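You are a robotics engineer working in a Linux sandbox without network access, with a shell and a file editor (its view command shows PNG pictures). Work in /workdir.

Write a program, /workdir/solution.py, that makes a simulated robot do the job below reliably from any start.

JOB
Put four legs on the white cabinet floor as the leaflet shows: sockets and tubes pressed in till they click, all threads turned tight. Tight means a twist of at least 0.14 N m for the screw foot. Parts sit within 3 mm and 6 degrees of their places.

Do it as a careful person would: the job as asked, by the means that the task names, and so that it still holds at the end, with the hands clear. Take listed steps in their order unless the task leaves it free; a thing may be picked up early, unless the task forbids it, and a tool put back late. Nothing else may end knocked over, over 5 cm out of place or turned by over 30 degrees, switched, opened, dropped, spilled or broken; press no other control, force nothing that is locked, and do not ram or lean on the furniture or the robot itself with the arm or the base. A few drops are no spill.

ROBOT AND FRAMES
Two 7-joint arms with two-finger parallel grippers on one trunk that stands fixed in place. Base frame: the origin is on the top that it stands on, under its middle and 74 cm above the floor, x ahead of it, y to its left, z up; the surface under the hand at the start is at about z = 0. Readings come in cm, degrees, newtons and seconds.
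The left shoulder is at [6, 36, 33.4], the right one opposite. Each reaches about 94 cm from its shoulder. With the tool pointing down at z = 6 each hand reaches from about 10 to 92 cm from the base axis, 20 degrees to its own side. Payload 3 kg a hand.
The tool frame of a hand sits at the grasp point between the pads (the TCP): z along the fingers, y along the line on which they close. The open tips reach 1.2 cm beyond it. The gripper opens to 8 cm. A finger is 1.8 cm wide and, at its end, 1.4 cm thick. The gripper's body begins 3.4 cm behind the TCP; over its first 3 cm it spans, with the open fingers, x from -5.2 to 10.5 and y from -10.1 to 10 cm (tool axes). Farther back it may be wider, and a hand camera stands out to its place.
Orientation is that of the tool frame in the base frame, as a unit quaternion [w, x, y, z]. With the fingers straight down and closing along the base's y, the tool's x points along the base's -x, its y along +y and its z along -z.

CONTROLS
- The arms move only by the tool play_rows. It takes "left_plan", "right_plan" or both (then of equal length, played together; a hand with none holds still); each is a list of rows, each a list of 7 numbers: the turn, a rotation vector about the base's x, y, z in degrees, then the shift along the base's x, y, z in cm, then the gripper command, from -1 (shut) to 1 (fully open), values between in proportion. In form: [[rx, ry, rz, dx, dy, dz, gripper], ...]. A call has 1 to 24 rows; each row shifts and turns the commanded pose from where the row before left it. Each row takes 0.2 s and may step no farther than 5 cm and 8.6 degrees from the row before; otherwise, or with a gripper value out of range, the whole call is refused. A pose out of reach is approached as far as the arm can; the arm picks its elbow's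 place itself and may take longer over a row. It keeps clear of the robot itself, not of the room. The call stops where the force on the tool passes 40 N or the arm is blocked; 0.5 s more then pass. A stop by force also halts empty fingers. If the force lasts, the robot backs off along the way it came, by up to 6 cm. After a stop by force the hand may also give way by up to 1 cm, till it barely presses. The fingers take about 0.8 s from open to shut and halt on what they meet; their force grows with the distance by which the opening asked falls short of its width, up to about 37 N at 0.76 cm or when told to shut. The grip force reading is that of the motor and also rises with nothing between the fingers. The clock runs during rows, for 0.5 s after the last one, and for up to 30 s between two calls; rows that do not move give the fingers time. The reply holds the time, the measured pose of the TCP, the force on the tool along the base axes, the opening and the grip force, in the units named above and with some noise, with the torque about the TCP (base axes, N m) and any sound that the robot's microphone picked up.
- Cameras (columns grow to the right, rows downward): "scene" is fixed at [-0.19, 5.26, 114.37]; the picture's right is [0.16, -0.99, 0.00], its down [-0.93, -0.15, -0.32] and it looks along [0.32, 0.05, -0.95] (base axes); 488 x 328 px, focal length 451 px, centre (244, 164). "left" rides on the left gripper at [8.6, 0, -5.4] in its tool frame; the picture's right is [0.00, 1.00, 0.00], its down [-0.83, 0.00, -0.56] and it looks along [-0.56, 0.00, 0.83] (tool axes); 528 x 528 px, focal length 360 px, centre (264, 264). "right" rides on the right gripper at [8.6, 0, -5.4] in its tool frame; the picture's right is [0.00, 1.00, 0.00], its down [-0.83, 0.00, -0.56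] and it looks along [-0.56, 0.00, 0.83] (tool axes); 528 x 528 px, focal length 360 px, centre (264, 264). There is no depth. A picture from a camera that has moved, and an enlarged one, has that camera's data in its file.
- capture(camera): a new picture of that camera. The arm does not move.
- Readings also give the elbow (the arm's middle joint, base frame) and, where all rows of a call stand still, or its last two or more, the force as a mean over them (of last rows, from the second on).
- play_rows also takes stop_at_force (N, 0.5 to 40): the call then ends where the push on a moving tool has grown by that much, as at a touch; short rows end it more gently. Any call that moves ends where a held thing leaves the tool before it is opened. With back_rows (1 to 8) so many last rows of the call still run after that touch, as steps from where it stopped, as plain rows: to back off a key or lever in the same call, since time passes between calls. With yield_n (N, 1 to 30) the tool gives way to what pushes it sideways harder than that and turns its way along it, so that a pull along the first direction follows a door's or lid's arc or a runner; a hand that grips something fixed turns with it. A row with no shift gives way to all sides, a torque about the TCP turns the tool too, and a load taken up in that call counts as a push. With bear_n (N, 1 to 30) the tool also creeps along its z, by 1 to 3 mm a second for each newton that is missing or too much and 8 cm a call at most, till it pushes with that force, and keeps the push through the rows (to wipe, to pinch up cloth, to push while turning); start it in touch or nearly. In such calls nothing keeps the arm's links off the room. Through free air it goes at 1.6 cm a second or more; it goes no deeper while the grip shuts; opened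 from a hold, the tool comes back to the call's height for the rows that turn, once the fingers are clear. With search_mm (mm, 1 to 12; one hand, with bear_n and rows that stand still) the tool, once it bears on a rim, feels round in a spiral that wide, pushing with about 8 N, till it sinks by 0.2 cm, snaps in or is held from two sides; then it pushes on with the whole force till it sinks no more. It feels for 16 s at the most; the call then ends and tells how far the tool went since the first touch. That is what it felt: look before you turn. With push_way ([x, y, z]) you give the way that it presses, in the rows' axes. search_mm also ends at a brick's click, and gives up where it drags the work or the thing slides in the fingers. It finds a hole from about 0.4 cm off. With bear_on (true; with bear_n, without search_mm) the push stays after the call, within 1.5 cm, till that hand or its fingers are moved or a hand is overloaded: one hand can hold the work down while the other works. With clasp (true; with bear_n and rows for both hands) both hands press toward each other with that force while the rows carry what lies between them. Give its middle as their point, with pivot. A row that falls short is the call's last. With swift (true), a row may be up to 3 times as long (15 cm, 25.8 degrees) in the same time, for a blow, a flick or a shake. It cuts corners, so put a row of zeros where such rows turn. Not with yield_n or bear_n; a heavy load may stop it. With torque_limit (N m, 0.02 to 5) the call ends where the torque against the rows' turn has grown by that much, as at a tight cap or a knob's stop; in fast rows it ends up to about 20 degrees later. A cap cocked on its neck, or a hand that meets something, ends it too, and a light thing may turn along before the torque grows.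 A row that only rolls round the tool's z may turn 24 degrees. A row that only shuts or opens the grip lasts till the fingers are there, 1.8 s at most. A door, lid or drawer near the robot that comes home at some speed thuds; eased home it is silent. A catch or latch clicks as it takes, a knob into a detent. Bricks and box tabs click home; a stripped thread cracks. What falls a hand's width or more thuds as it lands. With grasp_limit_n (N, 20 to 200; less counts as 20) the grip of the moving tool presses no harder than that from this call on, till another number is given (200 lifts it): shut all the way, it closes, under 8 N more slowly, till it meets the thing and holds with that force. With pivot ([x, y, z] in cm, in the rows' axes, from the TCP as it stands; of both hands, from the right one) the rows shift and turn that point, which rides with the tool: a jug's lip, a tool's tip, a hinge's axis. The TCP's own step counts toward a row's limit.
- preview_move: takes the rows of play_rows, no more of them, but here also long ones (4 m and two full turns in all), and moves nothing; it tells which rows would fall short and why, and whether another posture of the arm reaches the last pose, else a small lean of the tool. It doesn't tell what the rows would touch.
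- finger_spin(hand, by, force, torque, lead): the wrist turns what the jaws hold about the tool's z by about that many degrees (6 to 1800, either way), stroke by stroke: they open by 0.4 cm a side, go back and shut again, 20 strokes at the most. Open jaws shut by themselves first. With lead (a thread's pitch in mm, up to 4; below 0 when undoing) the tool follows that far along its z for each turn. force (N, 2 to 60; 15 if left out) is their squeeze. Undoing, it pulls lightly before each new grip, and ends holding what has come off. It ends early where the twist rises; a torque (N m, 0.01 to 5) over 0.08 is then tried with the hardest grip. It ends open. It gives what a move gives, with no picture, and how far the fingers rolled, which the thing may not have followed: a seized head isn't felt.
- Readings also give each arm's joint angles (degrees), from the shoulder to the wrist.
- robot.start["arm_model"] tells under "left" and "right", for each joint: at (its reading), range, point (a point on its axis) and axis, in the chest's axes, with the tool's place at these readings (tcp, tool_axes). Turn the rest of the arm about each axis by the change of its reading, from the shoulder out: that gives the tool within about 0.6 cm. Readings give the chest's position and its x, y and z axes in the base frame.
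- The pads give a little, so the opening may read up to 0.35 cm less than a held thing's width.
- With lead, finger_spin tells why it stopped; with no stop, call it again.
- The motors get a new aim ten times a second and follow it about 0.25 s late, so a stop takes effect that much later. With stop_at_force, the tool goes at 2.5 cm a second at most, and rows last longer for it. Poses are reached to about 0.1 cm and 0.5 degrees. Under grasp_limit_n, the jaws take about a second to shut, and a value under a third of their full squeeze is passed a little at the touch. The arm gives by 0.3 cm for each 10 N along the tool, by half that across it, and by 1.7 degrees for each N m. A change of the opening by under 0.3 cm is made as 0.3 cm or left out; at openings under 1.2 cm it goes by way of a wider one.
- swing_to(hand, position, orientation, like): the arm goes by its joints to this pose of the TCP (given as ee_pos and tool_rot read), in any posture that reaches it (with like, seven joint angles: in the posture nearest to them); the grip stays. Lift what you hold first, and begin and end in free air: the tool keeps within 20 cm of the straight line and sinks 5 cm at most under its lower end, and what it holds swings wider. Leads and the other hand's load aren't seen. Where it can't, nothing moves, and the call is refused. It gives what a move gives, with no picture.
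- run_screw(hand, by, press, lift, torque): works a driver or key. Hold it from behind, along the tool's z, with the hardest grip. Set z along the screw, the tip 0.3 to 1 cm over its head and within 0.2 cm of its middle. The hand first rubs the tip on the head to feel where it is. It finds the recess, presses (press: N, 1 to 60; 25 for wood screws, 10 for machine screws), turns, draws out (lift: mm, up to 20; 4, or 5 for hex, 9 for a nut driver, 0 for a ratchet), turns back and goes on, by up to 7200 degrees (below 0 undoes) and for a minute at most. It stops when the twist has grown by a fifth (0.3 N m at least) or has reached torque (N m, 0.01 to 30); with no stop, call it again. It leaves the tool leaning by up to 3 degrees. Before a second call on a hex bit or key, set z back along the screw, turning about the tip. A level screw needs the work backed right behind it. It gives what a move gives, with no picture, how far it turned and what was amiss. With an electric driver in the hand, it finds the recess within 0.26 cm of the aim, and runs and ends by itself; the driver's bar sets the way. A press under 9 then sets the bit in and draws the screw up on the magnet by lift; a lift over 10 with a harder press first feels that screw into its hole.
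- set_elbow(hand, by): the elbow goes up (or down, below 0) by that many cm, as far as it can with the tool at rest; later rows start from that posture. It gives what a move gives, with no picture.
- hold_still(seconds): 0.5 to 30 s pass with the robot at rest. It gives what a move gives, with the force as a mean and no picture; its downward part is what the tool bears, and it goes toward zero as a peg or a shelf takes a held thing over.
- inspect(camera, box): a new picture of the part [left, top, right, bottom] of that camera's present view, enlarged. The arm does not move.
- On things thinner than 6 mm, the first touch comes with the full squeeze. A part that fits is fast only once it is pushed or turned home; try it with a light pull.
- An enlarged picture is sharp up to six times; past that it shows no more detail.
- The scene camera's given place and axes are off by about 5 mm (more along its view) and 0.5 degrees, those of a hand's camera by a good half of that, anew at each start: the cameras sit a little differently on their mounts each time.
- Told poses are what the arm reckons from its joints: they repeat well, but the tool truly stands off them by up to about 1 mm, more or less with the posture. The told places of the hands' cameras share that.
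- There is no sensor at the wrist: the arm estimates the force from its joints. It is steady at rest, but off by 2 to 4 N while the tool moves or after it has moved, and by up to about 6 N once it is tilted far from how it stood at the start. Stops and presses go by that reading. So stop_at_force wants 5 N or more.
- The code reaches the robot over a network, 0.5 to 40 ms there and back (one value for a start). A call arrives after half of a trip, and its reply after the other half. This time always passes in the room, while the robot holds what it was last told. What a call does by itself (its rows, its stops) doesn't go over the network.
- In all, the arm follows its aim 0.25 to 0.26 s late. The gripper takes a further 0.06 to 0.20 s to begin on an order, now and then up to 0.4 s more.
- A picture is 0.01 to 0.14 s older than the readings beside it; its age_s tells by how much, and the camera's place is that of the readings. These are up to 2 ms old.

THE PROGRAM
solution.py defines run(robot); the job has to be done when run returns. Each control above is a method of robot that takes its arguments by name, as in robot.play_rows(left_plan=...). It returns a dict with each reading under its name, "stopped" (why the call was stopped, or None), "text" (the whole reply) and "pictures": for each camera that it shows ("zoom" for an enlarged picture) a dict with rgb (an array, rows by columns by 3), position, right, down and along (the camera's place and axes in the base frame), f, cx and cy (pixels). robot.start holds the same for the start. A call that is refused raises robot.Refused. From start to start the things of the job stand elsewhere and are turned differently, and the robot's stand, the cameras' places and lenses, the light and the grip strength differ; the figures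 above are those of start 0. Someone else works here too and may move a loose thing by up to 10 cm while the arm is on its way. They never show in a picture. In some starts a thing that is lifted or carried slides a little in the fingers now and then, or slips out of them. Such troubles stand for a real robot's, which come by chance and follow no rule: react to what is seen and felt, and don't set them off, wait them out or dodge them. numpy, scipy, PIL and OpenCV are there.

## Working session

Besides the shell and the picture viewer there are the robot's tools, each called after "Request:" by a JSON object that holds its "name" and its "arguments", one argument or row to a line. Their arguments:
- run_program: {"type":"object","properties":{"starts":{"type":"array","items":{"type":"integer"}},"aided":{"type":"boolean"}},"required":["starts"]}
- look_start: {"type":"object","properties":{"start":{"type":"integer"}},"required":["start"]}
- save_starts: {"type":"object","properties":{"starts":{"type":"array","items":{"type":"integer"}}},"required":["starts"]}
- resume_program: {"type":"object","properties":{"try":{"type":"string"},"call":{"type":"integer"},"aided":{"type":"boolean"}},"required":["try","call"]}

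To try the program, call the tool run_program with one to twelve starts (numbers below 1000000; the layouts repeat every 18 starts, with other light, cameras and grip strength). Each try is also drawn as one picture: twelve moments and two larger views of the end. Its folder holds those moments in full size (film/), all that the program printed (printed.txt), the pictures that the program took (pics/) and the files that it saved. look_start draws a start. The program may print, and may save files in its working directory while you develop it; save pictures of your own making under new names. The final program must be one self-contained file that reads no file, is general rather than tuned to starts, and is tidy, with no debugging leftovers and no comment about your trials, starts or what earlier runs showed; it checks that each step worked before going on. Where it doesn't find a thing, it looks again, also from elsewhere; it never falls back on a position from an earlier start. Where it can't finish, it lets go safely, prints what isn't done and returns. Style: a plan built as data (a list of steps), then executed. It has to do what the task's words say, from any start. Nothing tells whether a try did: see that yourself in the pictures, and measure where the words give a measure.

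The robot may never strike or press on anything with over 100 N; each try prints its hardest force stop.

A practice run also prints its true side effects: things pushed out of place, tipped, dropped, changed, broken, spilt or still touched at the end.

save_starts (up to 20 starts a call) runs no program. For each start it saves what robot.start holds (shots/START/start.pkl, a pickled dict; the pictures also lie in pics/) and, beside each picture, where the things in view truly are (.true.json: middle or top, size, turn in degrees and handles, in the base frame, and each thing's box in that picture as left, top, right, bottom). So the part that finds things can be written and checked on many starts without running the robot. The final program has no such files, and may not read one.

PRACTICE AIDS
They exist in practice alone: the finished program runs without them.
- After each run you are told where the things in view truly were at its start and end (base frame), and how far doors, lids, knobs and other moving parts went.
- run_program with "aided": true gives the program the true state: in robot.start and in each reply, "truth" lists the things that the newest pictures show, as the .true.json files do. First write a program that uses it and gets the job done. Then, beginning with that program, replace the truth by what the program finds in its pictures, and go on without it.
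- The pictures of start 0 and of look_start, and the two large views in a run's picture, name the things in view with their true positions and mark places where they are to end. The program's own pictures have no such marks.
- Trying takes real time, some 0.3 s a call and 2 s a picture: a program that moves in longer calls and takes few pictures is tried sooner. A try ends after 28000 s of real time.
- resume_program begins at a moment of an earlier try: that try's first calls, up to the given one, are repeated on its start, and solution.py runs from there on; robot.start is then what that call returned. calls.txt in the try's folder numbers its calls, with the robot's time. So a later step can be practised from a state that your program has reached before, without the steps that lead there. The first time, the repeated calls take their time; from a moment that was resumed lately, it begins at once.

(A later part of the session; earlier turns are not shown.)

```bash
cd /workdir && cat src/h_looking.py src/j_plan.py
```

```text
# --------------------------------------------------------------------------------------------
# Looking
# --------------------------------------------------------------------------------------------

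# Eyes and what they look at, from the middle of the floor, for the left half of the bench.
SURVEY = np.array([[(18, 10, 47), (20, 12, -3)], [(16, 28, 47), (20, 44, -3)],
                   [(22, 38, 47), (28, 48, -3)], [(0, 26, 42), (2, 34, -3)],
                   [(-10, 28, 47), (-14, 44, -3)], [(-10, 10, 47), (-14, 12, -3)]], float)
# Eyes near the floor with the hand rolled this way and that: they tell how a camera sits.
SIGHTINGS = [((-4, 0, 26), (60, 90, 120)), ((-4, 0, 26), (240, 270, 300)),
             ((-12, 8, 24), (0, 30, 150, 180, 210, 330))]
LOOKOUTS = np.array([(36, 10, 50), (40, -8, 52), (32, 26, 52), (54, 10, 52), (28, 0, 56)], float)
ROUND_ABOUT = np.concatenate([np.zeros((1, 3)), np.eye(3), -np.eye(3)])
CLOSE_RANGE = 24.0
# Doubts of a load's pose, along and about its axis, the jaws' line and the line across both.
HELD_DOUBT = np.array([0.1, 0.1, 0.1, 0.1, 0.02, 0.012])
SLID_DOUBT = np.array([0.4, 0.1, 0.4, 0.15, 0.08, 0.012])
FLOOR_DOUBT = np.array([2.0, 2.0, 0.5, 0.04, 0.04, 0.05])
STANDING_DOUBT = np.array([0.15, 0.15, 0.6, 0.04, 0.04, 0.04])
BORNE_OUT = 0.3             # the least quality of a fit that is trusted


def take_view(space, arm):
    arm.call('hold_still', seconds=0.5)
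    view = View(arm.robot.capture(camera=arm.name)['pictures'][arm.name], arm, space.other(arm))
    if arm.white is not None:
        view.rate_pixels(space.floor, space.bench, space.leaflet)
    return view


def view_from(space, arm, eye, target, **options):
    """A list with a view from about some place; it is empty if the arm cannot reach there."""
    eyes, costs = eye + 4 * ROUND_ABOUT, 1.5 * ROUND_ABOUT.any(1)
    return [take_view(space, arm)] if space.aim_camera(arm, eyes, target, costs, **options) else []


def sweep(space, arm, spread=0.0):
    """Views of the arm's half of the bench, up to some cm off the usual ones, and of the floor."""
    views, middle, side = [], space.floor[:3, 3], [1, arm.chain.side, 1]
    for eye, target in place_points(space.floor, SURVEY * side):
        views += view_from(space, arm, eye + space.random.uniform(-spread, spread, 3), target)
    for eye, rolls in SIGHTINGS:
        eye = middle + np.multiply(eye, side)
        views += view_from(space, arm, eye, middle, rolls=np.array(rolls, float))
    return views


def seek_floor(space, arm):
    for eye in LOOKOUTS:
        for view in view_from(space, arm, eye, eye * [1, 1, 0]):
            floor = find_floor(view)
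            if floor is not None:
                return floor
    raise Setback('the cabinet floor was not found')


def take_bearings(space):
    """Find the floor, the leaflet, the bench and the parts, and how the cameras sit."""
    left = space.arms[0]
    centres, radii = left.bulk(left.joints)
    space.screen = screen_at(max(left.chain.shoulder[1] + 20, (centres[:, 1] + radii).max() + 2))
    space.furniture = [box((12, 100), (-90, 90), (0, 28))]      # whatever may stand there
    for arm in space.arms:
        arm.move(shifted(arm.tool, max(0, 42 - arm.tool[2, 3]) * UP))
    space.floor = seek_floor(space, left)
    space.furniture = [box(xs, (-90, 90), (-9, top)).moved(space.floor)
                       for xs, top in (((-22, 70), 9), ((BOARD.high[0], 70), 25))]
    views = [view for arm in space.arms for view in sweep(space, arm)]
    space.floor, errors = calibrate(views, space.floor)
    if len(errors) < 60 or np.median(np.abs(errors)) > 1:
        raise Setback('the holes of the cabinet floor were not seen well enough')
    for arm in space.arms:
        arm.white = white_of([view for view in views if view.arm is arm], space.floor)
    rate(views, space)
    space.leaflet = find_leaflet(views, space.floor)
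    rate(views, space)
    space.bench = find_bench(views, space.floor)
    rate(views, space)
    space.screen = screen_at(space.bench.high[1] + 5.5)
    place_floor(space, space.floor)
    if not take_stock(space, views):
        survey(space)


def rate(views, space):
    for view in views:
        view.rate_pixels(space.floor, space.bench, space.leaflet)


def place_floor(space, floor):
    """Take the floor to lie in some pose, with what is fitted to it; the board stays level."""
    for part in space.fitted():
        part.pose = floor @ np.linalg.inv(space.floor) @ part.pose
    level = pose((*floor[:2, 3], FLOOR_HEIGHT), frame_from(UP, floor[:3, 0])[:, [1, 2, 0]])
    board = [solid.moved(level) for solid in (BOARD, *HOLDERS, *BRACKETS)]
    space.floor, space.furniture = floor, [FLOOR.moved(floor), *board, *space.leaflet]


def assembly(space):
    """The floor's face with its holes and with what is fitted to it, as one shape."""
    face = box(*np.outer(FLOOR.half[:2], (-1, 1)), (-0.01, 0))
    holes = [cylinder(HOLE_RADIUS, (-0.01, 0), x, y) for x, y, _ in HOLES]
    legs = [solid.moved(pose((part.middle - space.floor[:3, 3]) @ space.floor[:3, :3]))
            for part in space.fitted() for solid in part.kind.solids[:2]]
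    return Kind('floor', [face, *holes, *legs], round=False, dark=False)


def follow_floor(space, views):
    """Keep track of the floor, for a part that binds in it may have lifted or dragged it."""
    showing = [view for view in views if view.shows(space.floor[:3, 3])]
    occluders = [solid for part in space.loose() for solid in part.solids()]
    fits = functools.partial(best_fits, assembly(space), showing, occluders, doubt=FLOOR_DOUBT)
    starts = shifted(space.floor, level_grid((-4, 5), (-4, 5), 0, 2).reshape(-1, 3))
    for reaches, count in (((1.2,), 6), ((1.2, 0.6), 3), ((0.6, 0.3), 2)):
        starts = [start for start, _ in fits(starts, reaches=reaches)[:count]]
    floor, quality = fits([space.floor, *starts], reaches=(0.3, 0.2))[0]
    moved = length(place_points(floor - space.floor, HOLES)).max()
    if quality > BORNE_OUT + 0.2 and moved > 0.4:
        place_floor(space, floor)
        rate(views, space)


def note_parts(space, views):
    """Replace what is known of the loose parts by what some views of the bench show.

    The answer tells whether the whole kit is accounted for.
    """
    fitted = space.fitted()
    xs, ys, _ = np.transpose([space.bench.low, space.bench.high])
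    space.parts = fitted + find_parts(views, xs, ys, space.furniture, fitted, space.loose())
    return all(sum(part.kind is kind for part in space.parts) >= len(LEGS) for kind in KINDS)


def take_stock(space, views):
    """Note the parts; if the kit does not add up, look closely at the least certain ones too."""
    if note_parts(space, views):
        return True
    doubtful = sorted((part for part in space.loose() if part.quality < 2 * BORNE_OUT),
                      key=lambda part: part.quality)
    for part in doubtful[:2]:
        with contextlib.suppress(Setback):
            views = views + look_closely(space, space.arm_by(part.middle), part)
    return bool(doubtful) and note_parts(space, views)


def survey(space):
    """Look over the whole bench anew, and again from elsewhere while a part is missing."""
    for spread in (3, 7, 9):
        arms = sorted(space.arms, key=lambda arm: -np.abs(arm.joints - PARKED).max())
        views = [view for arm in arms for view in sweep(space, arm, spread)]
        follow_floor(space, views)
        if take_stock(space, views):
            break


def views_round(space, arm, part, elevations):
    """Close views of a part from ever new sides, looking down at one of some angles."""
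    around = turn(UP, np.arange(0.0, 360, 30))
    sides = (around[:, None] @ turn(Y, -np.array(elevations, float)) @ X).reshape(-1, 3)
    lines = part.middle + sides[:, None] * np.linspace(4, CLOSE_RANGE, 11)[:, None]
    costs = 3 * (3 - clearance(space.obstacles(but=part), lines, reach=3).min(1))
    while space.aim_camera(arm, lines[:, -1], part.middle, costs):
        view = take_view(space, arm)
        yield view
        costs = costs + np.maximum(0, 45 - angle_between(sides, view.eye - part.middle)) / 4
    raise Setback(f'the {part.kind.name} lies where it cannot be looked at')


def look_closely(space, arm, part):
    """Two views of a part from different sides."""
    return list(itertools.islice(views_round(space, arm, part, (52, 70)), 2))


def is_gone(space, part, view):
    """Whether a view shows bare ground where a part is thought to lie."""
    core = place_points(part.pose, part.kind.points / 2)
    filling = sample(view.filling, view.project(core)) * ~view.blocked(core, space.things(but=part))
    return filling.mean() < -0.5


def recognise(space, part, views):
    """Correct what is known of a part and its neighbours by close views.

    The answer tells whether the part lies much as was thought.
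    """
    near = [one for one in space.loose() if length(one.middle - part.middle) < 17]
    for one in near:
        if is_gone(space, one, views[-1]):
            raise Setback(f'a {one.kind.name} no longer lies where it was seen')
    others = [one for one in space.parts if one is not part]
    found = find_parts(views, *part.middle[:2, None] + [-3, 3], space.furniture, others, [part])
    seen = next((one for one in found if length(one.middle - part.middle) < 4), None)
    if not seen or BORNE_OUT > fit(seen, views[-1:], space.things(but=part), reaches=(0.4, 0.2),
                                   by_colour=0.5)[1]:
        raise Setback(f'the {part.kind.name} was not recognised from close by')
    same = (seen.kind is part.kind and length(seen.middle - part.middle) < 0.7
            and alike(part.kind, seen.pose[:3, :3], part.pose[:3, :3], within=12))
    if not same:
        part.kind, part.pose = seen.kind, seen.pose
    for one in near:
        where, quality = fit(one, views, space.things(but=one), reaches=(0.5, 0.3, 0.2))
        if one is part or quality > BORNE_OUT + 0.15:
            one.pose, one.quality = where, quality
            one.pose = grounded(one)
    return same


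def slid_poses(kind, where, axes, pads):
    """Poses that a load may have slid or rolled to between the pads, or swung to about them."""
    spins = [0.0] if kind.round else [0.0, 25, -25, 50, -50]
    slides, pivots, swings = (0, -0.9, 0.9), (0.0, -14, 14), np.outer((-1, 1), (15.0, 30, 45, 60))
    for along, across, pivot, spin in itertools.product(slides, slides, pivots, spins):
        yield pose(where[:3, 3] + axes @ [along, 0, across],
                   turn(axes[:, 1], pivot) @ where[:3, :3] @ turn(UP, spin))
    for along, swing in itertools.product(slides, turn(axes[:, 1], swings.ravel())):
        yield pose(pads + swing @ (where[:3, 3] + along * axes[:, 0] - pads), swing @ where[:3, :3])


def look_at_load(space, arm):
    """Correct the hold by a picture, for a part may have slid or turned between the pads.

    The answer tells by how much the part's ends stand off where they were thought to be.
    """
    view, part = take_view(space, arm), arm.load
    arm.check_load()
    axes = arm.tool[:3, :3] @ frame_from(arm.gripped[:3, 2] * [1, 0, 1] + 1e-3 * X, Y)
    fits = functools.partial(best_fits, part.kind, [view], space.things(), axes=axes)
    starts = shifted(arm.tool @ arm.gripped, 0.18 * ROUND_ABOUT @ axes.T)
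    where, quality = fits(starts, HELD_DOUBT, (0.25, 0.2))[0]
    slid = False
    if quality < 0.9:
        pads = arm.tool[:3, 3] + PAD_MIDDLE * arm.tool[:3, 2]
        rough = fits(slid_poses(part.kind, where, axes, pads), SLID_DOUBT, (0.7,))
        rival = fits([start for start, _ in rough[:8]], SLID_DOUBT, (0.4, 0.2))[0]
        if slid := rival[1] > quality + 0.2:
            where, quality = rival
    if quality < BORNE_OUT:
        raise Setback(f'the {part.kind.name} was not recognised in the fingers')
    # The jaws centre what they hold, and short of a slide the grasp tells as much as the picture.
    # How far the part has rolled about its axis, only the picture tells.
    shift, rotation = difference(arm.gripped, np.linalg.inv(arm.tool) @ where)
    share, axis = 1 if slid else 0.6, arm.gripped[:3, 2]
    rotation = share * rotation + (1 - share) * (rotation @ axis) * axis
    turned = Rotation.from_rotvec(rotation, degrees=True).as_matrix() @ arm.gripped[:3, :3]
    hold = pose(arm.gripped[:3, 3] + share * shift * [1, 0, 1], turned)
    moved = length(place_points(hold - arm.hold, part.kind.points)).max()
    part.pose, arm.hold, arm.gripped = arm.tool @ hold, hold, hold if slid else arm.gripped
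    return moved


# --------------------------------------------------------------------------------------------
# The plan
# --------------------------------------------------------------------------------------------

SIGHT_DOUBT = 0.15


def sits_right(space, part, leg, views):
    where, quality = fit(part, views, space.things(but=part), STANDING_DOUBT, by_colour=0)
    aside, above, turned = offsets_from(homes(space, part.kind, leg), where)
    return quality > BORNE_OUT and max(aside, abs(above)) < 0.3 + SIGHT_DOUBT and turned < 6


def check_leg(space, leg):
    """Measure how the parts of a leg sit, from low enough to see under the foot's head."""
    parts = {part.kind: part for part in space.fitted()
             if stands_in(homes(space, part.kind, leg), part)}
    views = []
    for view in itertools.islice(views_round(space, space.arm_by(leg), parts[TUBE], (44, 52)), 5):
        views.append(view)
        if len(views) > 1 and all(sits_right(space, part, leg, views) for part in parts.values()):
            return
    raise Setback('a part of the leg was not seen to sit right')


def free_hands(space):
    """Lay down whatever a hand holds; where there is no better place, right below it."""
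    for arm in space.arms:
        try:
            if arm.load:
                lay_aside(space, arm)
        except TROUBLES:
            if arm.load:
                arm.move(shifted(arm.tool, -arm.tool[2, 3] * UP), stop_at_force=6)
                draw_back(arm, arm.opening + LET_GO)


def withdraw(space):
    free_hands(space)
    for arm in sorted(space.arms, key=lambda arm: -np.abs(arm.joints - PARKED).max()):
        space.park(arm)


@dataclass
class Step:
    name: str
    action: object
    arguments: tuple = ()


PLAN = [
    Step('find the cabinet floor and the parts', take_bearings),
    *(Step(f'press in the {name} socket', fit_part, (SOCKET, leg, press_home))
      for name, leg in LEGS.items()),
    *(Step(f'press in the {name} tube', fit_part, (TUBE, leg, press_home))
      for name, leg in LEGS.items()),
    *(Step(f'screw in the {name} foot', fit_part, (FOOT, leg, screw_tight))
      for name, leg in LEGS.items()),
    *(Step(f'check the {name} leg', check_leg, (leg,)) for name, leg in LEGS.items()),
]
ATTEMPTS = 10
TROUBLES = (Setback, ValueError)    # the latter comes of a picture with nothing to go by


def carry_out(space, step):
    """Try a step till it has worked; after a setback, begin with empty hands and a fresh look."""
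    space.sounds.clear()
    for attempt in range(ATTEMPTS):
        try:
            if attempt and space.parts:
                free_hands(space)
                survey(space)
            step.action(space, *step.arguments)
            return True
        except TROUBLES as setback:
            print(f'Setback in "{step.name}": {setback}.')
    return False


def run(robot):
    space, to_do = Workspace(robot), list(PLAN)
    while to_do and carry_out(space, to_do[0]):
        to_do.pop(0)
    not_done = [step.name for step in to_do]
    try:
        withdraw(space)
    except TROUBLES as setback:
        not_done.append(f'draw the arms back ({setback})')
    if not_done:
        print(f'Not done: {"; ".join(not_done)}.')
    else:
        print('All four legs are fitted and tight.')
```

```bash
cd /workdir && cat src/d_arm.py
```

```text
class Arm:
    """One arm with its hand and camera: its latest readings and its plain moves."""

    def __init__(self, robot, name, sounds):
        self.robot, self.name, self.sounds = robot, name, sounds
        self.chain = Chain(robot.start['arm_model'][name], np.array(robot.start['chest position']))
        self.base = base_solids(self.chain.shoulder)
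        self.camera_error = np.eye(4)
        self.white = None       # the colour that its camera gives to the floor
        self.grip = 1.0
        self.load = None        # the part in the fingers
        self.hold = None        # its pose in the tool frame
        self.gripped = None     # the same as it was grasped, or as it was after its last slide
        self.trail = []         # postures that it has swung through
        self.refused = []       # postures that it would not swing to
        self.read(robot.start)

    def read(self, reply):
        w, x, y, z = reply[self.name + '_tool_rot']
        self.tool = pose(reply[self.name + '_ee_pos'], Rotation.from_quat([x, y, z, w]).as_matrix())
        self.joints = np.array(reply[self.name + '_joint angles'])
        self.opening = reply[self.name + '_opening']
        self.stopped = reply.get('stopped') or ''
        lines = reply.get('text', '').splitlines()
        self.sounds.extend(line for line in lines if line.startswith('heard'))
        if self.load:
            self.load.pose = self.tool @ self.hold
        return reply

    def call(self, control, **arguments):
        try:
            return self.read(getattr(self.robot, control)(**arguments))
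        except self.robot.Refused as refusal:
            raise Setback(f'the {self.name} arm refused to move: {refusal}') from None

    def play(self, steps, **options):
        """Play rows of a turn and a shift each; tell why they stopped, if they did."""
        rows = [[*map(float, step), float(self.grip)] for step in steps]
        for first in range(0, len(rows), 24):
            options[self.name + '_plan'] = rows[first:first + 24]
            stopped = self.call('play_rows', **options)['stopped']
            if stopped:
                return stopped
        return None

    def move(self, goal, pace=2.0, stop_at_force=15):
        """Go straight to a pose, by so many cm a row, unless something is in the way."""
        shift, rotation = difference(self.tool, goal)
        count = int(max(length(shift) / pace, length(rotation) / 6)) + 1
        step = np.concatenate([rotation, shift]) / count
        return self.play([step] * count, stop_at_force=stop_at_force)

    def is_at(self, goal, within=0.4):
        shift, rotation = difference(self.tool, goal)
        return length(shift) < within and length(rotation) < 8 * within

    def settle_at(self, goal, within=0.04):
        """Work off what friction in the joints has left of a move."""
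        for _ in range(3):
            if self.is_at(goal, within) or self.move(goal):
                break

    def open_to(self, width):
        self.grip = np.clip(width / 4 - 1, -1, 1)
        self.play(np.zeros((1, 6)))

    def swing(self, joints):
        """Go to a posture by the joints, unless the arm refuses that way."""
        goal = self.chain.forward(joints)[0]
        x, y, z, w = Rotation.from_matrix(goal[:3, :3]).as_quat().tolist()
        try:
            reply = self.robot.swing_to(hand=self.name, position=goal[:3, 3].tolist(),
                                        orientation=[w, x, y, z], like=joints.tolist())
        except self.robot.Refused:
            return False
        self.trail.append(self.joints)
        self.read(reply)
        self.check_load()
        if not self.is_at(goal, 1.5):
            raise Setback(f'the {self.name} arm was stopped on its way: {reply["stopped"]}')
        return True

    def hop_to(self, posture):
        """Swing along a line in joint space, in hops that bulge too little for the arm to seek
        its own way. The answer tells whether the arm has kept to that line up to its end."""
        for _ in range(20):
            line = np.linspace(self.joints, posture, 25)
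            places = self.chain.forward(line)[0][:, :3, 3]
            ends = [end for end in (24, 18, 13, 9, 6, 3) if is_direct(places[:end + 1])] or [1]
            reach = next((end for end in ends if self.swing(line[end])), None)
            if not reach or self.chain.apart(self.joints, line[reach]) > 9:
                self.refused.append(line[reach or ends[-1]])
                break
            if reach == 24:
                return True
        return False

    def is_empty(self):
        """Whether the fingers are shut on nothing; after a slip they need a moment for that."""
        if 'left the tool' in self.stopped:
            self.call('hold_still', seconds=1)
        return self.opening < EMPTY_OPENING

    def check_load(self):
        if self.load and self.is_empty():
            lost, self.load = self.load, None
            raise Setback(f'the {lost.kind.name} slipped out of the fingers')

    def hand_points(self):
        """Points on the hand and on its load, in the tool frame."""
        load = [place_points(self.hold, self.load.kind.points)] if self.load else []
        return np.concatenate([PALM, finger_points(self.opening), *load])

    def bulk(self, joints):
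        """Centres and radii of balls that cover the links and the hand."""
        tool, centres, radii = self.chain.balls(joints)
        return (np.concatenate([centres, place_points(tool, HAND_BALLS[:, :3])]),
                np.concatenate([radii, HAND_BALLS[:, 3]]))


# --------------------------------------------------------------------------------------------
# Moving without touching anything
# --------------------------------------------------------------------------------------------

# The arms stay over the bench, under the head of the post, and do not reach round behind it.
BOUNDS = [box((-200, 200), (-200, -88), (0, 200)), box((100, 200), (-200, 200), (0, 200)),
          box((-200, -38), (-200, 200), (0, 200)), box((-200, 5), (-10, 10), (75, 200)),
          box((-200, -10), (-1, 1), (0, 200))]
TRAVEL_MARGIN = 2.0
CRAMPED_STRETCH = np.array([14.0, 150.0])   # within it the hand, and the body, regain the margin
WAYS_OUT = 4 * unit(np.array([way for way in itertools.product((-1, 0, 1), repeat=3) if any(way)]))
PARKED = np.array([0.0, -32, 0, 105, 0, 75, 0])
# Where a load may be carried, from the straight line on the bench; the last skirts the leaflet.
LANES = np.array([(0, 0, 16), (0, 0, 21), (0, 0, 28), (-10, 0, 18)])


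class Workspace:
    """All that stands on the table, and the ways through it."""

    def __init__(self, robot):
        self.sounds = []        # what has been heard during the present step
        self.arms = [Arm(robot, name, self.sounds) for name in ('left', 'right')]
        self.floor = None       # the floor's pose, once it has been found
        self.bench = TABLE
        self.furniture = []     # floor, board, holders and leaflet
        self.leaflet = []
        self.screen = None      # it stands along the bench's left edge
        self.parts = []
        self.misses = []        # tool poses at which a grasp has failed
        self.vain_presses = 0   # on the part that was put in last
        self.random = np.random.default_rng(0)

    def other(self, arm):
        return self.arms[arm is self.arms[0]]

    def arm_by(self, point):
        """The arm on whose side of the bench a point lies."""
        return self.arms[int(point[1] < 0)]

    def loose(self, kinds=KINDS):
        return [part for part in self.parts if part.kind in kinds and not part.fitted]

    def fitted(self, kinds=KINDS):
        return [part for part in self.parts if part.kind in kinds and part.fitted]

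    def things(self, but=None):
        loads = [but] + [arm.load for arm in self.arms]
        return self.furniture + [solid for part in self.parts if part not in loads
                                 for solid in part.solids()]

    def obstacles(self, but=None):
        bases = [solid for arm in self.arms for solid in arm.base]
        return [TABLE, self.screen, *BOUNDS, *CAMERA_POST, *bases, *self.things(but)]

    def body_room(self, arm, joints, other_joints=PARKED):
        """How much more room the links have, and the hand beside the robot, than they need.

        The robot's own guard stops an arm a few cm short of either arm.
        """
        other = self.other(arm)
        tool, centres, radii = arm.chain.balls(joints)
        hand, other_arm = place_points(tool, HAND_OUTLINE), other.bulk(other_joints)
        (links, sizes), (wrist, girths), trunk, limb = (
            (centres[..., span, :], radii[span])
            for span in (Chain.MOVING, Chain.WRIST, Chain.TRUNK, Chain.LIMB))
        gaps = [clearance(self.obstacles(), links, reach=10) - sizes - 1,
                clearance(CAMERA_POST, links, reach=11) - sizes - 2,
                clearance(arm.base + other.base, links, reach=12) - sizes - 3.2,
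                clearance(arm.base, hand, reach=6) - 3,
                clearance(other.base, hand, reach=7) - 4.4,
                ball_gaps(links, *other_arm) - sizes - 3.2,
                ball_gaps(hand, *other_arm) - 4.6,
                ball_gaps(hand, *limb) - 4,
                ball_gaps(wrist, *trunk) - girths - 3.2]
        if arm.refused:
            gaps.append(np.abs(joints[..., None, :] - arm.refused).max(-1) / 4 - 2)
        return np.min([gap.min(-1) for gap in gaps], axis=0)

    def travel_room(self, arm, joints):
        """The spare room of the hand and of the body, for swinging through each posture."""
        hand = place_points(arm.chain.forward(joints)[0], arm.hand_points())
        return np.stack([clearance(self.obstacles(), hand).min(-1) - TRAVEL_MARGIN,
                         self.body_room(arm, joints, self.other(arm).joints)], -1)

    @staticmethod
    def strain(arm, joints):
        """A cost for postures near a joint's end, stretched, bent back, wrung or low."""
        tight = np.maximum(0, 1 - arm.chain.margin(joints) / 25)
        _, lean, upper_twist, bend, lower_twist, wrist, _ = np.moveaxis(joints, -1, 0)
        elbow_height = arm.chain.forward(joints)[1][..., 3, 2]
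        beyond = [(55 - bend) / 12, (-45 - lean) / 8, (np.abs(upper_twist) - 85) / 20,
                  (np.abs(lower_twist) - 110) / 30, -wrist / 20, (50 - elbow_height) / 25]
        return 3 * np.sum(tight ** 2, -1) + np.maximum(beyond, 0).sum(0)

    def best_posture(self, arm, tools, costs=0.0, onward=()):
        """The cheapest way to reach one of the tool poses and to go straight on from there.

        Each entry of `onward` holds, for each tool pose, a pose to go to from it. The answer
        is the cost, the index of the pose, and the postures at it and at each onward pose.
        """
        if not len(tools):
            return None
        joints, which = arm.chain.postures(tools, step=8.0 if len(tools) < 30 else 16.0)
        away = np.abs(joints - arm.joints)
        total = (np.broadcast_to(costs, len(tools))[which] + self.strain(arm, joints)
                 + (away.max(1) + away.mean(1)) / 250)
        order = np.argsort(total)[:640]
        for batch in np.split(order, [40, 160]):
            room = self.body_room(arm, joints[batch]) if len(batch) else batch
            batch, room = batch[room > 0][:40], room[room > 0][:40]
            if not len(batch):
                continue
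            stops, cost = [joints[batch]], total[batch]
            for goals in onward:
                path, miss = arm.chain.follow(stops[0], goals[which[batch]])
                fine = (miss < 0.1) & (arm.chain.margin(path).min((1, 2)) > 4)
                on_the_way = self.body_room(arm, path[:, 1::2]).min(1)
                room = np.minimum(room, np.where(fine, on_the_way, -1))
                cost = cost + (self.strain(arm, path).max(1) / 2
                               + np.abs(path[:, -1] - stops[0]).max(1) / 60)
                stops.append(path[:, -1])
            cost = np.where(room > 0, cost + np.maximum(0, 2 - room) / 1.5, np.inf)
            best = np.argmin(cost)
            if np.isfinite(cost[best]):
                return cost[best], which[batch[best]], [stop[best] for stop in stops]
        return None

    def explore(self, arm, ends, is_free):
        """Grow a tree of free moves from each end; give the postures by which they join."""
        trees = [[[end]] for end in ends]
        for attempt in range(1200):
            trees.reverse()
            target = ends[attempt // 2 % 2] + self.random.normal(size=7) * (25 + attempt / 10)
            target = np.clip(target, arm.chain.low + 5, arm.chain.high - 5)
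            branches = []
            for tree in trees:
                nearest = tree[np.argmin(cdist([target], [branch[-1] for branch in tree]))]
                stretch = free_stretch(nearest[-1], target, is_free)
                if len(stretch) < 3:
                    break
                if branches and np.array_equal(stretch[-1], target):
                    return np.array(branches[0][1:] + nearest[1:])
                target = stretch[min(len(stretch) - 2, 20)]
                tree.append(nearest + [target])
                branches.append(tree[-1])
        return np.zeros((0, 7))

    def swing_costs(self, arm, nodes):
        """What it costs to swing between each two of some postures.

        A load is best kept low and far from the bench's edges: it stays there if it falls.
        """
        places = arm.chain.forward(np.linspace(nodes[:, None], nodes, 7))[0][..., :3, 3]
        middles, toll = (places[1:] + places[:-1]) / 2, 2.0
        if arm.load:
            inland = -self.bench.distance(middles * [1, 1, 0] - 25 * UP)
            toll = (middles[..., 2] / 8) ** 2 * (1 + np.maximum(0, 18 - inland) / 6)
        return cdist(nodes, nodes) + np.sum(toll * length(np.diff(places, axis=0)), 0) + 25

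    def route(self, arm, goal):
        """Postures that lead to the goal: straight, over the top, or wherever there is a way."""
        chain, ends = arm.chain, np.array([arm.joints, goal])
        tools, room = chain.forward(ends)[0], self.travel_room(arm, ends)

        def is_free(joints, leeway=0.2):
            """Close to an end that is cramped itself, less room than the margin will do."""
            away = cdist(chain.forward(joints)[0][:, :3, 3], tools[:, :3, 3])
            nearness = np.maximum(0, 1 - away[..., None] / CRAMPED_STRETCH)
            least = (np.minimum(0, room - leeway) * nearness).min(1)
            return np.all(self.travel_room(arm, joints) >= least, axis=1)

        raised = [chain.follow(ends, shifted(tools, rise * UP))[0][:, -1] for rise in (6, 14, 26)]
        level = [level_way(chain, ends, lane) for lane in LANES if arm.load]
        nodes = np.clip(np.vstack(raised + level + arm.trail[-8:]), chain.low + 5, chain.high - 5)
        nodes = np.concatenate([ends, nodes[is_free(nodes)]])
        for _ in range(3):
            way = cheapest_way(nodes, self.swing_costs(arm, nodes), is_free)
            if way is not None:
                return way
            more = self.explore(arm, ends, functools.partial(is_free, leeway=0.05))
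            nodes = np.concatenate([nodes, more])
        arm.refused.append(goal)
        raise Setback(f'no free way was found for the {arm.name} arm')

    def ease(self, arm):
        """While the arm is too cramped to swing, shift the hand toward where it has more room."""
        for _ in range(4):
            now = self.travel_room(arm, arm.joints)
            if now[1] > -0.2:
                break
            goals = shifted(arm.tool, WAYS_OUT)
            path, miss = arm.chain.follow(np.tile(arm.joints, (len(goals), 1)), goals)
            hand, body = self.travel_room(arm, path).T
            fine = ((miss < 0.1) & (arm.chain.margin(path[:, -1]).min(1) > 2)
                    & (hand.min(0) > min(0, now[0] - 0.2)) & (body[-1] > now[1]))
            if not fine.any():
                break
            arm.move(goals[np.argmax(np.where(fine, body[-1], -np.inf))])

    def travel(self, arm, goal):
        """Swing to a posture, by another way if the arm refuses one."""
        if goal is not PARKED:
            self.park(self.other(arm))
        for _ in range(4):
            self.ease(arm)
            if all(arm.hop_to(posture) for posture in self.route(arm, goal)):
                return
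        raise Setback(f'the {arm.name} arm refused the ways that were planned')

    def aim_camera(self, arm, eyes, target, costs=0.0, rolls=np.arange(0.0, 360, 30)):
        """Bring the hand's camera to one of some places, looking at the target, if it can be."""
        upright = frame_from(target - eyes, X + 0.1 * Y)[:, None, :, [1, 2, 0]]
        tools = pose(eyes[:, None], upright @ turn(UP, rolls)) @ np.linalg.inv(CAMERA_MOUNT)
        costs = np.repeat(np.broadcast_to(costs, len(eyes)), len(rolls))
        tools = tools.reshape(-1, 4, 4)
        free = clearance(self.obstacles(), place_points(tools, arm.hand_points())).min(1) > 3
        found = self.best_posture(arm, tools[free], costs[free])
        if found:
            self.travel(arm, found[2][0])
        return bool(found)

    def park(self, arm):
        """Hold the hand high up at the arm's own side, where it waits while the other works."""
        if np.abs(arm.joints - PARKED).max() > 10:
            self.travel(arm, PARKED)


def screen_at(y):
    return box((-200, 200), (y, 200), (0, 200))


def free_stretch(start, end, is_free):
    """The postures from a start toward an end, as far as they are free."""
    line = np.linspace(start, end, int(np.abs(end - start).max() / 2) + 3)
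    return line[:np.argmin(np.append(is_free(line), False))]


def level_way(chain, ends, lane):
    """Postures between two others that take the hand along a straight and level lane."""
    between = np.linspace(*ends, 7)
    tools = chain.forward(between)[0]
    line = np.linspace(*tools[[0, -1], :3, 3], len(tools)) * [1, 1, 0] + lane
    return chain.follow(between, pose(line, tools[:, :3, :3]))[0][:, -1]


def cheapest_way(nodes, costs, is_free):
    """The cheapest free path from the first posture to the second by way of the others."""
    free = set()
    while True:
        totals, before = dijkstra(costs, indices=0, return_predecessors=True)
        if np.isinf(totals[1]):
            return None
        path = [1]
        while path[0]:
            path.insert(0, before[path[0]])
        for a, b in set(zip(path, path[1:])) - free:
            if not np.array_equal(free_stretch(nodes[a], nodes[b], is_free)[-1:], nodes[[b]]):
                costs[a, b] = costs[b, a] = 0
                break
            free.add((a, b))
        else:
            return nodes[path[1:]]


def is_direct(places):
    chord = np.linspace(places[0], places[-1], len(places))
    return (length(places - chord).max() < 12
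            and places[:, 2].min() > min(places[0, 2], places[-1, 2]) - 3)
```

```bash
cd /workdir && cat src/g_grasps.py
```

```text
# --------------------------------------------------------------------------------------------
# Choosing how to take a part and how to put it down
# --------------------------------------------------------------------------------------------

STAND_OFF = 7.0     # the hand comes and goes along its fingers from this far
LIFT = 7.0
SHOVE = 7.0
LET_GO = 1.6        # how much wider than a part the fingers open to let it go
LEAST_ROOM, AMPLE_ROOM = 0.15, 0.8
SPINS = np.arange(0.0, 360, 15)


@dataclass
class Grasp:
    """One way for an arm to take a part."""
    arm: Arm
    part: Part
    tool: np.ndarray        # the tool's pose in the part's frame as the fingers shut
    hold: np.ndarray        # the part's pose in the tool frame once they have shut
    width: float
    opening: float
    posture: np.ndarray     # the joints at the stand-off
    cost: float
    fitting: bool           # the part can go straight to its place; else it is laid down anew
    stroke: np.ndarray = None   # if the fingers are shut, the shift by which they shove the part


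def backed_off(tools, distance):
    return shifted(tools, -distance * tools[..., :3, 2])


def hand_room(solids, tools, openings):
    """Room round the fingers at each tool pose; the palm is to keep further off than they."""
    room, openings = np.zeros(len(tools)), np.broadcast_to(openings, len(tools))
    for batch in np.array_split(np.arange(len(tools)), len(tools) // 2000 + 1):
        fingers = place_points(tools[batch], finger_points(openings[batch]))
        room[batch] = clearance(solids, fingers, reach=2).min(-1)
        free = batch[room[batch] > 0]
        palm = clearance(solids, place_points(tools[free], PALM), reach=3).min(-1)
        room[free] = np.minimum(room[free], palm / 1.5 - 0.2)
    return room


def slant_cost(directions):
    return (angle_between(directions, -UP) / 55) ** 2


def approach_cost(solids, tools, openings):
    """A cost for coming in to each tool pose at a slant or through a tight gap."""
    openings, room = np.broadcast_to(openings, len(tools)), np.full(len(tools), AMPLE_ROOM)
    for back, spare in ((0, 0), (1.2, 0), (2.6, 0), (4.5, 0), (STAND_OFF, 0.7)):
        free = room > LEAST_ROOM
        gaps = hand_room(solids, backed_off(tools[free], back), openings[free])
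        room[free] = np.minimum(room[free], gaps - spare)
    cost = 6 * (AMPLE_ROOM - room) ** 2 + slant_cost(tools[:, :3, 2])
    return np.where(room > LEAST_ROOM, cost, np.inf)


def repeat_cost(space, tools):
    """A cost for tool poses that have been tried in vain before."""
    return sum(3 * (np.linalg.norm((tools - miss)[:, :3] * [4, 0, 4, 1], axis=(1, 2)) < 2.5)
               for miss in space.misses)


@functools.cache
def grips_on(kind):
    """Tool poses in a part's frame that put the pads on either side of its axis, or on its ends.

    With each come the hold that it gives, its width and cost, and a number that it shares
    with the grips that give the same hold. Where there is no room to reach well past the axis,
    the ends of the pads will do.
    """
    found = []
    for (width, x, z, cost), (short, extra), pitch in itertools.product(
            kind.grips, ((0, 0), (0.5, 1.5), (0.9, 5)), np.arange(-165.0, 181, 15)):
        if short and not 40 < abs(pitch) < 140:
            continue
        rotations = tool_rotation(SPINS, pitch)
        tools = pose((x, 0, z) - (PAD_MIDDLE + short) * rotations[..., 2], rotations)
        first = len(found)
        for tool in tools[hand_room(kind.solids + kind.ribs, tools, width + 0.3) > 0.1]:
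            hold = np.linalg.inv(tools[0] if kind.round else tool)
            found.append((tool, hold, width, cost + extra, first if kind.round else len(found)))
    for (width, z, radius), roll in itertools.product(kind.pinches, (90.0, -90.0)):
        rotations = tool_rotation(SPINS, 0.0, roll)
        tools = pose(z * UP - (PAD_MIDDLE + radius) * rotations[..., 2], rotations)
        for tool in tools[hand_room(kind.solids + kind.ribs, tools, width + 0.3) > 0.1]:
            found.append((tool, np.linalg.inv(tool), width, 3, len(found)))
    return [np.array(column) for column in zip(*found)]


def spun_level(part):
    """A round part's pose, turned about its own axis till its y lies level."""
    axis = part.pose[:3, 2]
    return pose(part.middle, frame_from(axis, X if abs(axis[2]) > 0.98 else UP)[:, [1, 2, 0]])


def homes(space, kind, leg):
    """The poses in which a part sits right in a leg."""
    return space.floor @ pose(leg + kind.seat * UP, turn(UP, SPINS if kind.round else [0.0, 180.0]))


def open_spots(space, arm, part):
    """A few level spots with room round them, well in from the bench's edges, and their costs."""
    board = space.furniture[1]
    spots = level_grid((15, 80), (-70, 70), -3, 3).reshape(-1, 3)
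    from_edge, inland = board.distance(spots), -space.bench.distance(spots - 20 * UP)
    spots[:, 2] = np.where(from_edge < 0, BOARD_HEIGHT, 0)
    others = [solid for solid in space.obstacles(but=part) if solid not in (TABLE, board)]
    room = clearance(others, spots + UP, reach=12)
    reach = length((spots - arm.chain.shoulder)[:, :2])
    costs = (np.abs(reach - 52) / 15 + (12 - room) / 4 + np.maximum(0, 8 - from_edge) / 8
             + length(spots - part.middle) / 80 + space.random.random(len(spots)) / 3)
    costs[(np.abs(from_edge) < 4.5) | (room < 5.5) | (inland < 10)] = np.inf
    chosen = []
    while len(chosen) < 3 and np.isfinite(costs.min()):
        chosen.append((spots[np.argmin(costs)], costs.min()))
        costs[length(spots - chosen[-1][0]) < 8] = np.inf
    return chosen


def resting_places(space, arm, part):
    """Poses for laying a part down in the open, and their costs.

    It is best laid as nearly upright as may be, with room for a hand beyond its top. Once it
    lies in the open, laying it down no more upright than it was gains little.
    """
    kind, poses, costs = part.kind, [], []
    for (spot, cost), tilt in itertools.product(open_spots(space, arm, part), kind.rests):
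        in_vain = 8 * part.layings * (tilt > tilt_of(part.pose) - 15)
        for yaw, way in itertools.product(SPINS[::2], (1, -1) if tilt % 180 else (1,)):
            rotation = turn(UP, yaw) @ turn(Y if kind.round else X, way * tilt)
            poses.append(pose(spot - (kind.points @ rotation[2]).min() * UP, rotation))
            costs.append(cost + tilt / 30 + in_vain)
    poses = np.reshape(poses, (-1, 4, 4))
    beyond = poses[:, :3, 3] + 14 * (poses[:, :3, 2] + UP)
    return poses, costs + (12 - clearance(space.obstacles(but=part), beyond, reach=12)) / 4


def plan_release(space, arm, part, hold, width, targets, costs=0.0):
    """The best way to bring a held part down onto one of some poses and to draw back from it.

    The answer is the cost, that pose, and the joints for waiting above it; or None.
    """
    tools = targets @ np.linalg.inv(hold)
    steep = tools[:, 2, 2] < 0.1
    costs = np.broadcast_to(costs, len(tools))[steep]
    targets, tools, solids = targets[steep], tools[steep], space.obstacles(but=part)
    costs = costs + approach_cost(solids, tools, width + LET_GO)
    above = shifted(tools, (part.kind.entry + 3.5) * UP)
    free = np.isfinite(costs)
    free[free] = hand_room(solids, above[free], width) > 1
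    found = space.best_posture(arm, above[free], costs[free],
                               [tools[free], backed_off(tools[free], STAND_OFF)])
    return found and (found[0], targets[free][found[1]], found[2][0])


def release_estimate(kind, holds, targets, costs):
    """For each hold, about what it costs to put the part down with the palm above the ground."""
    costs = np.broadcast_to(costs, len(targets))
    order = np.argsort(costs)
    order = order[np.unique(np.round(targets[order, 2, :3], 2) + 0.0, axis=0, return_index=True)[1]]
    tools = pose(rotation=targets[order, None, :3, :3]) @ np.linalg.inv(holds)
    ground = (targets[order, 2, :3] @ kind.points.T).min(1)
    heights = (tools[..., 2, :3] @ PALM[::2].T).min(-1) + tools[..., 2, 3] - ground[:, None]
    total = slant_cost(tools[..., :3, 2]) + costs[order, None]
    return total.min(0, where=(heights > 0.5) & (tools[..., 2, 2] < 0.1), initial=np.inf)


def plan_grasp(space, arm, part, targets, target_costs=0.0, skews=(0,), fitting=True):
    """The best grasp by which an arm can take a part and bring it to one of some poses, or None.

    A skewed grasp meets a lying tube askew and lets the fingers turn it square as they shut.
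    For fitting, the fingers have to be clear of the end that goes in.
    """
    if part.kind.round:
        part.pose = spun_level(part)
    grips, holds, widths, costs, rows = grips_on(part.kind)
    onward = release_estimate(part.kind, holds, targets, target_costs)
    usable = np.isfinite(onward) & (grips[:, :3, 2] @ part.pose[2, :3] < -0.2)
    if fitting:
        usable &= (widths == part.kind.grips[0][0]) & (costs < 5)
    which, skew, spare = combine(np.flatnonzero(usable), skews, [2.2, 1.0])
    tools, angle = part.pose @ grips[which], np.radians(np.abs(skew))
    tools[:, :3, :3] = turn(UP, skew) @ tools[:, :3, :3]
    openings = np.minimum((widths[which] + 1.8 * np.sin(angle)) / np.cos(angle) + spare, 8)
    total = (costs[which] + onward[which] + np.abs(skew) / 10
             + approach_cost(space.obstacles(), tools, openings) + repeat_cost(space, tools))
    free = np.isfinite(total)
    lifted = shifted(tools[free], LIFT / 2 * UP)
    room = hand_room(space.obstacles(but=part), lifted, widths[which[free]])
    total[free] += np.where(room > 0.3, 0, np.inf)
    best, tried = None, 0
    while tried < (4 if best else 24) and np.isfinite(total).any():
        tried += 1
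        free = np.argsort(total)[:min(120, np.isfinite(total).sum())]
        found = space.best_posture(arm, backed_off(tools[free], STAND_OFF), total[free],
                                   [tools[free], shifted(tools[free], LIFT * UP)])
        if not found:
            total[free] = np.inf
            continue
        index = free[found[1]]
        grip = which[index]
        total[rows[which] == rows[grip]] = np.inf
        release = plan_release(space, arm, part, holds[grip], widths[grip], targets, target_costs)
        cost = found[0] - onward[grip] + release[0] if release else np.inf
        if cost < (best.cost if best else np.inf):
            best = Grasp(arm, part, np.linalg.inv(part.pose) @ tools[index], holds[grip],
                         widths[grip], openings[index], found[2][0], cost, fitting)
    return best


def ways_into_the_open(space, part):
    """Level directions in which a part can slide to more room, their costs, and the ground's z."""
    points = place_points(part.pose, np.concatenate(
        [part.kind.points * [1, 1, share] for share in (1, 0.3, -0.3)]))
    ground, ways = points[:, 2].min(), turn(UP, SPINS) @ X
    others = [solid for solid in space.obstacles(but=part) if solid.high[2] > ground + 0.5]
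    strokes = ways * np.linspace(0, SHOVE, 8)[:, None, None]
    gaps = clearance(others, points + strokes[:, :, None]).min(2)
    ends = part.middle + strokes[[0, -1]]
    before, after = clearance(others, ends, reach=5) + clearance(others, ends + 10 * UP, reach=14)
    rolls_off = np.maximum(0, 5 + space.bench.distance(part.middle + 25 * ways - 20 * UP))
    good = (gaps.min(0) > np.minimum(gaps[0], 0) - 0.15) & (after > before)
    return ways[good], (14 - after / 2 + rolls_off / 2)[good], ground


def plan_shove(space, arm, part):
    """The best way for an arm to push a part into the open with its fingers shut, or None."""
    ways, costs, ground = ways_into_the_open(space, part)
    if not len(ways):
        return None
    which, aside, height, yaw, pitch = combine(
        np.argsort(costs)[:10], (-2.5, 0, 2.5), (1.7, 2.6, 3.4), SPINS[::2], (-20.0, 0, 25, 45, 60))
    ways, tips = ways[which], finger_points(0.0)[::2]
    tools = pose(part.middle * [1, 1, 0] + aside[:, None] * np.cross(UP, ways) - 9 * ways
                 + (ground + height)[:, None] * UP, tool_rotation(yaw, pitch))
    for _ in range(6):
        gaps = clearance(part.solids(), place_points(tools, tips)).min(1)
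        tools = shifted(tools, (gaps[:, None] - 0.4) * ways)
    meets = clearance(part.solids(), place_points(shifted(tools, 2 * ways), tips)).min(1) < -0.35
    tools, strokes = tools[meets], SHOVE * ways[meets]
    total = ((costs[which] + np.abs(aside) / 2)[meets]
             + approach_cost(space.obstacles(), tools, 0.0) + repeat_cost(space, tools))
    for share in (0.15, 0.35, 0.65, 1):
        free = np.isfinite(total)
        under_way = shifted(tools, share * strokes)[free]
        total[free] += approach_cost(space.obstacles(but=part), under_way, 0.0) / 4
    free = np.argsort(total)[:min(400, np.isfinite(total).sum())]
    tools, strokes, ends = tools[free], strokes[free], shifted(tools, strokes)[free]
    found = space.best_posture(arm, backed_off(tools, STAND_OFF), total[free],
                               [tools, ends, backed_off(ends, STAND_OFF)])
    return found and Grasp(arm, part, np.linalg.inv(part.pose) @ tools[found[1]], None, 0.0, 0.0,
                           found[2][0], found[0], False, strokes[found[1]])
```

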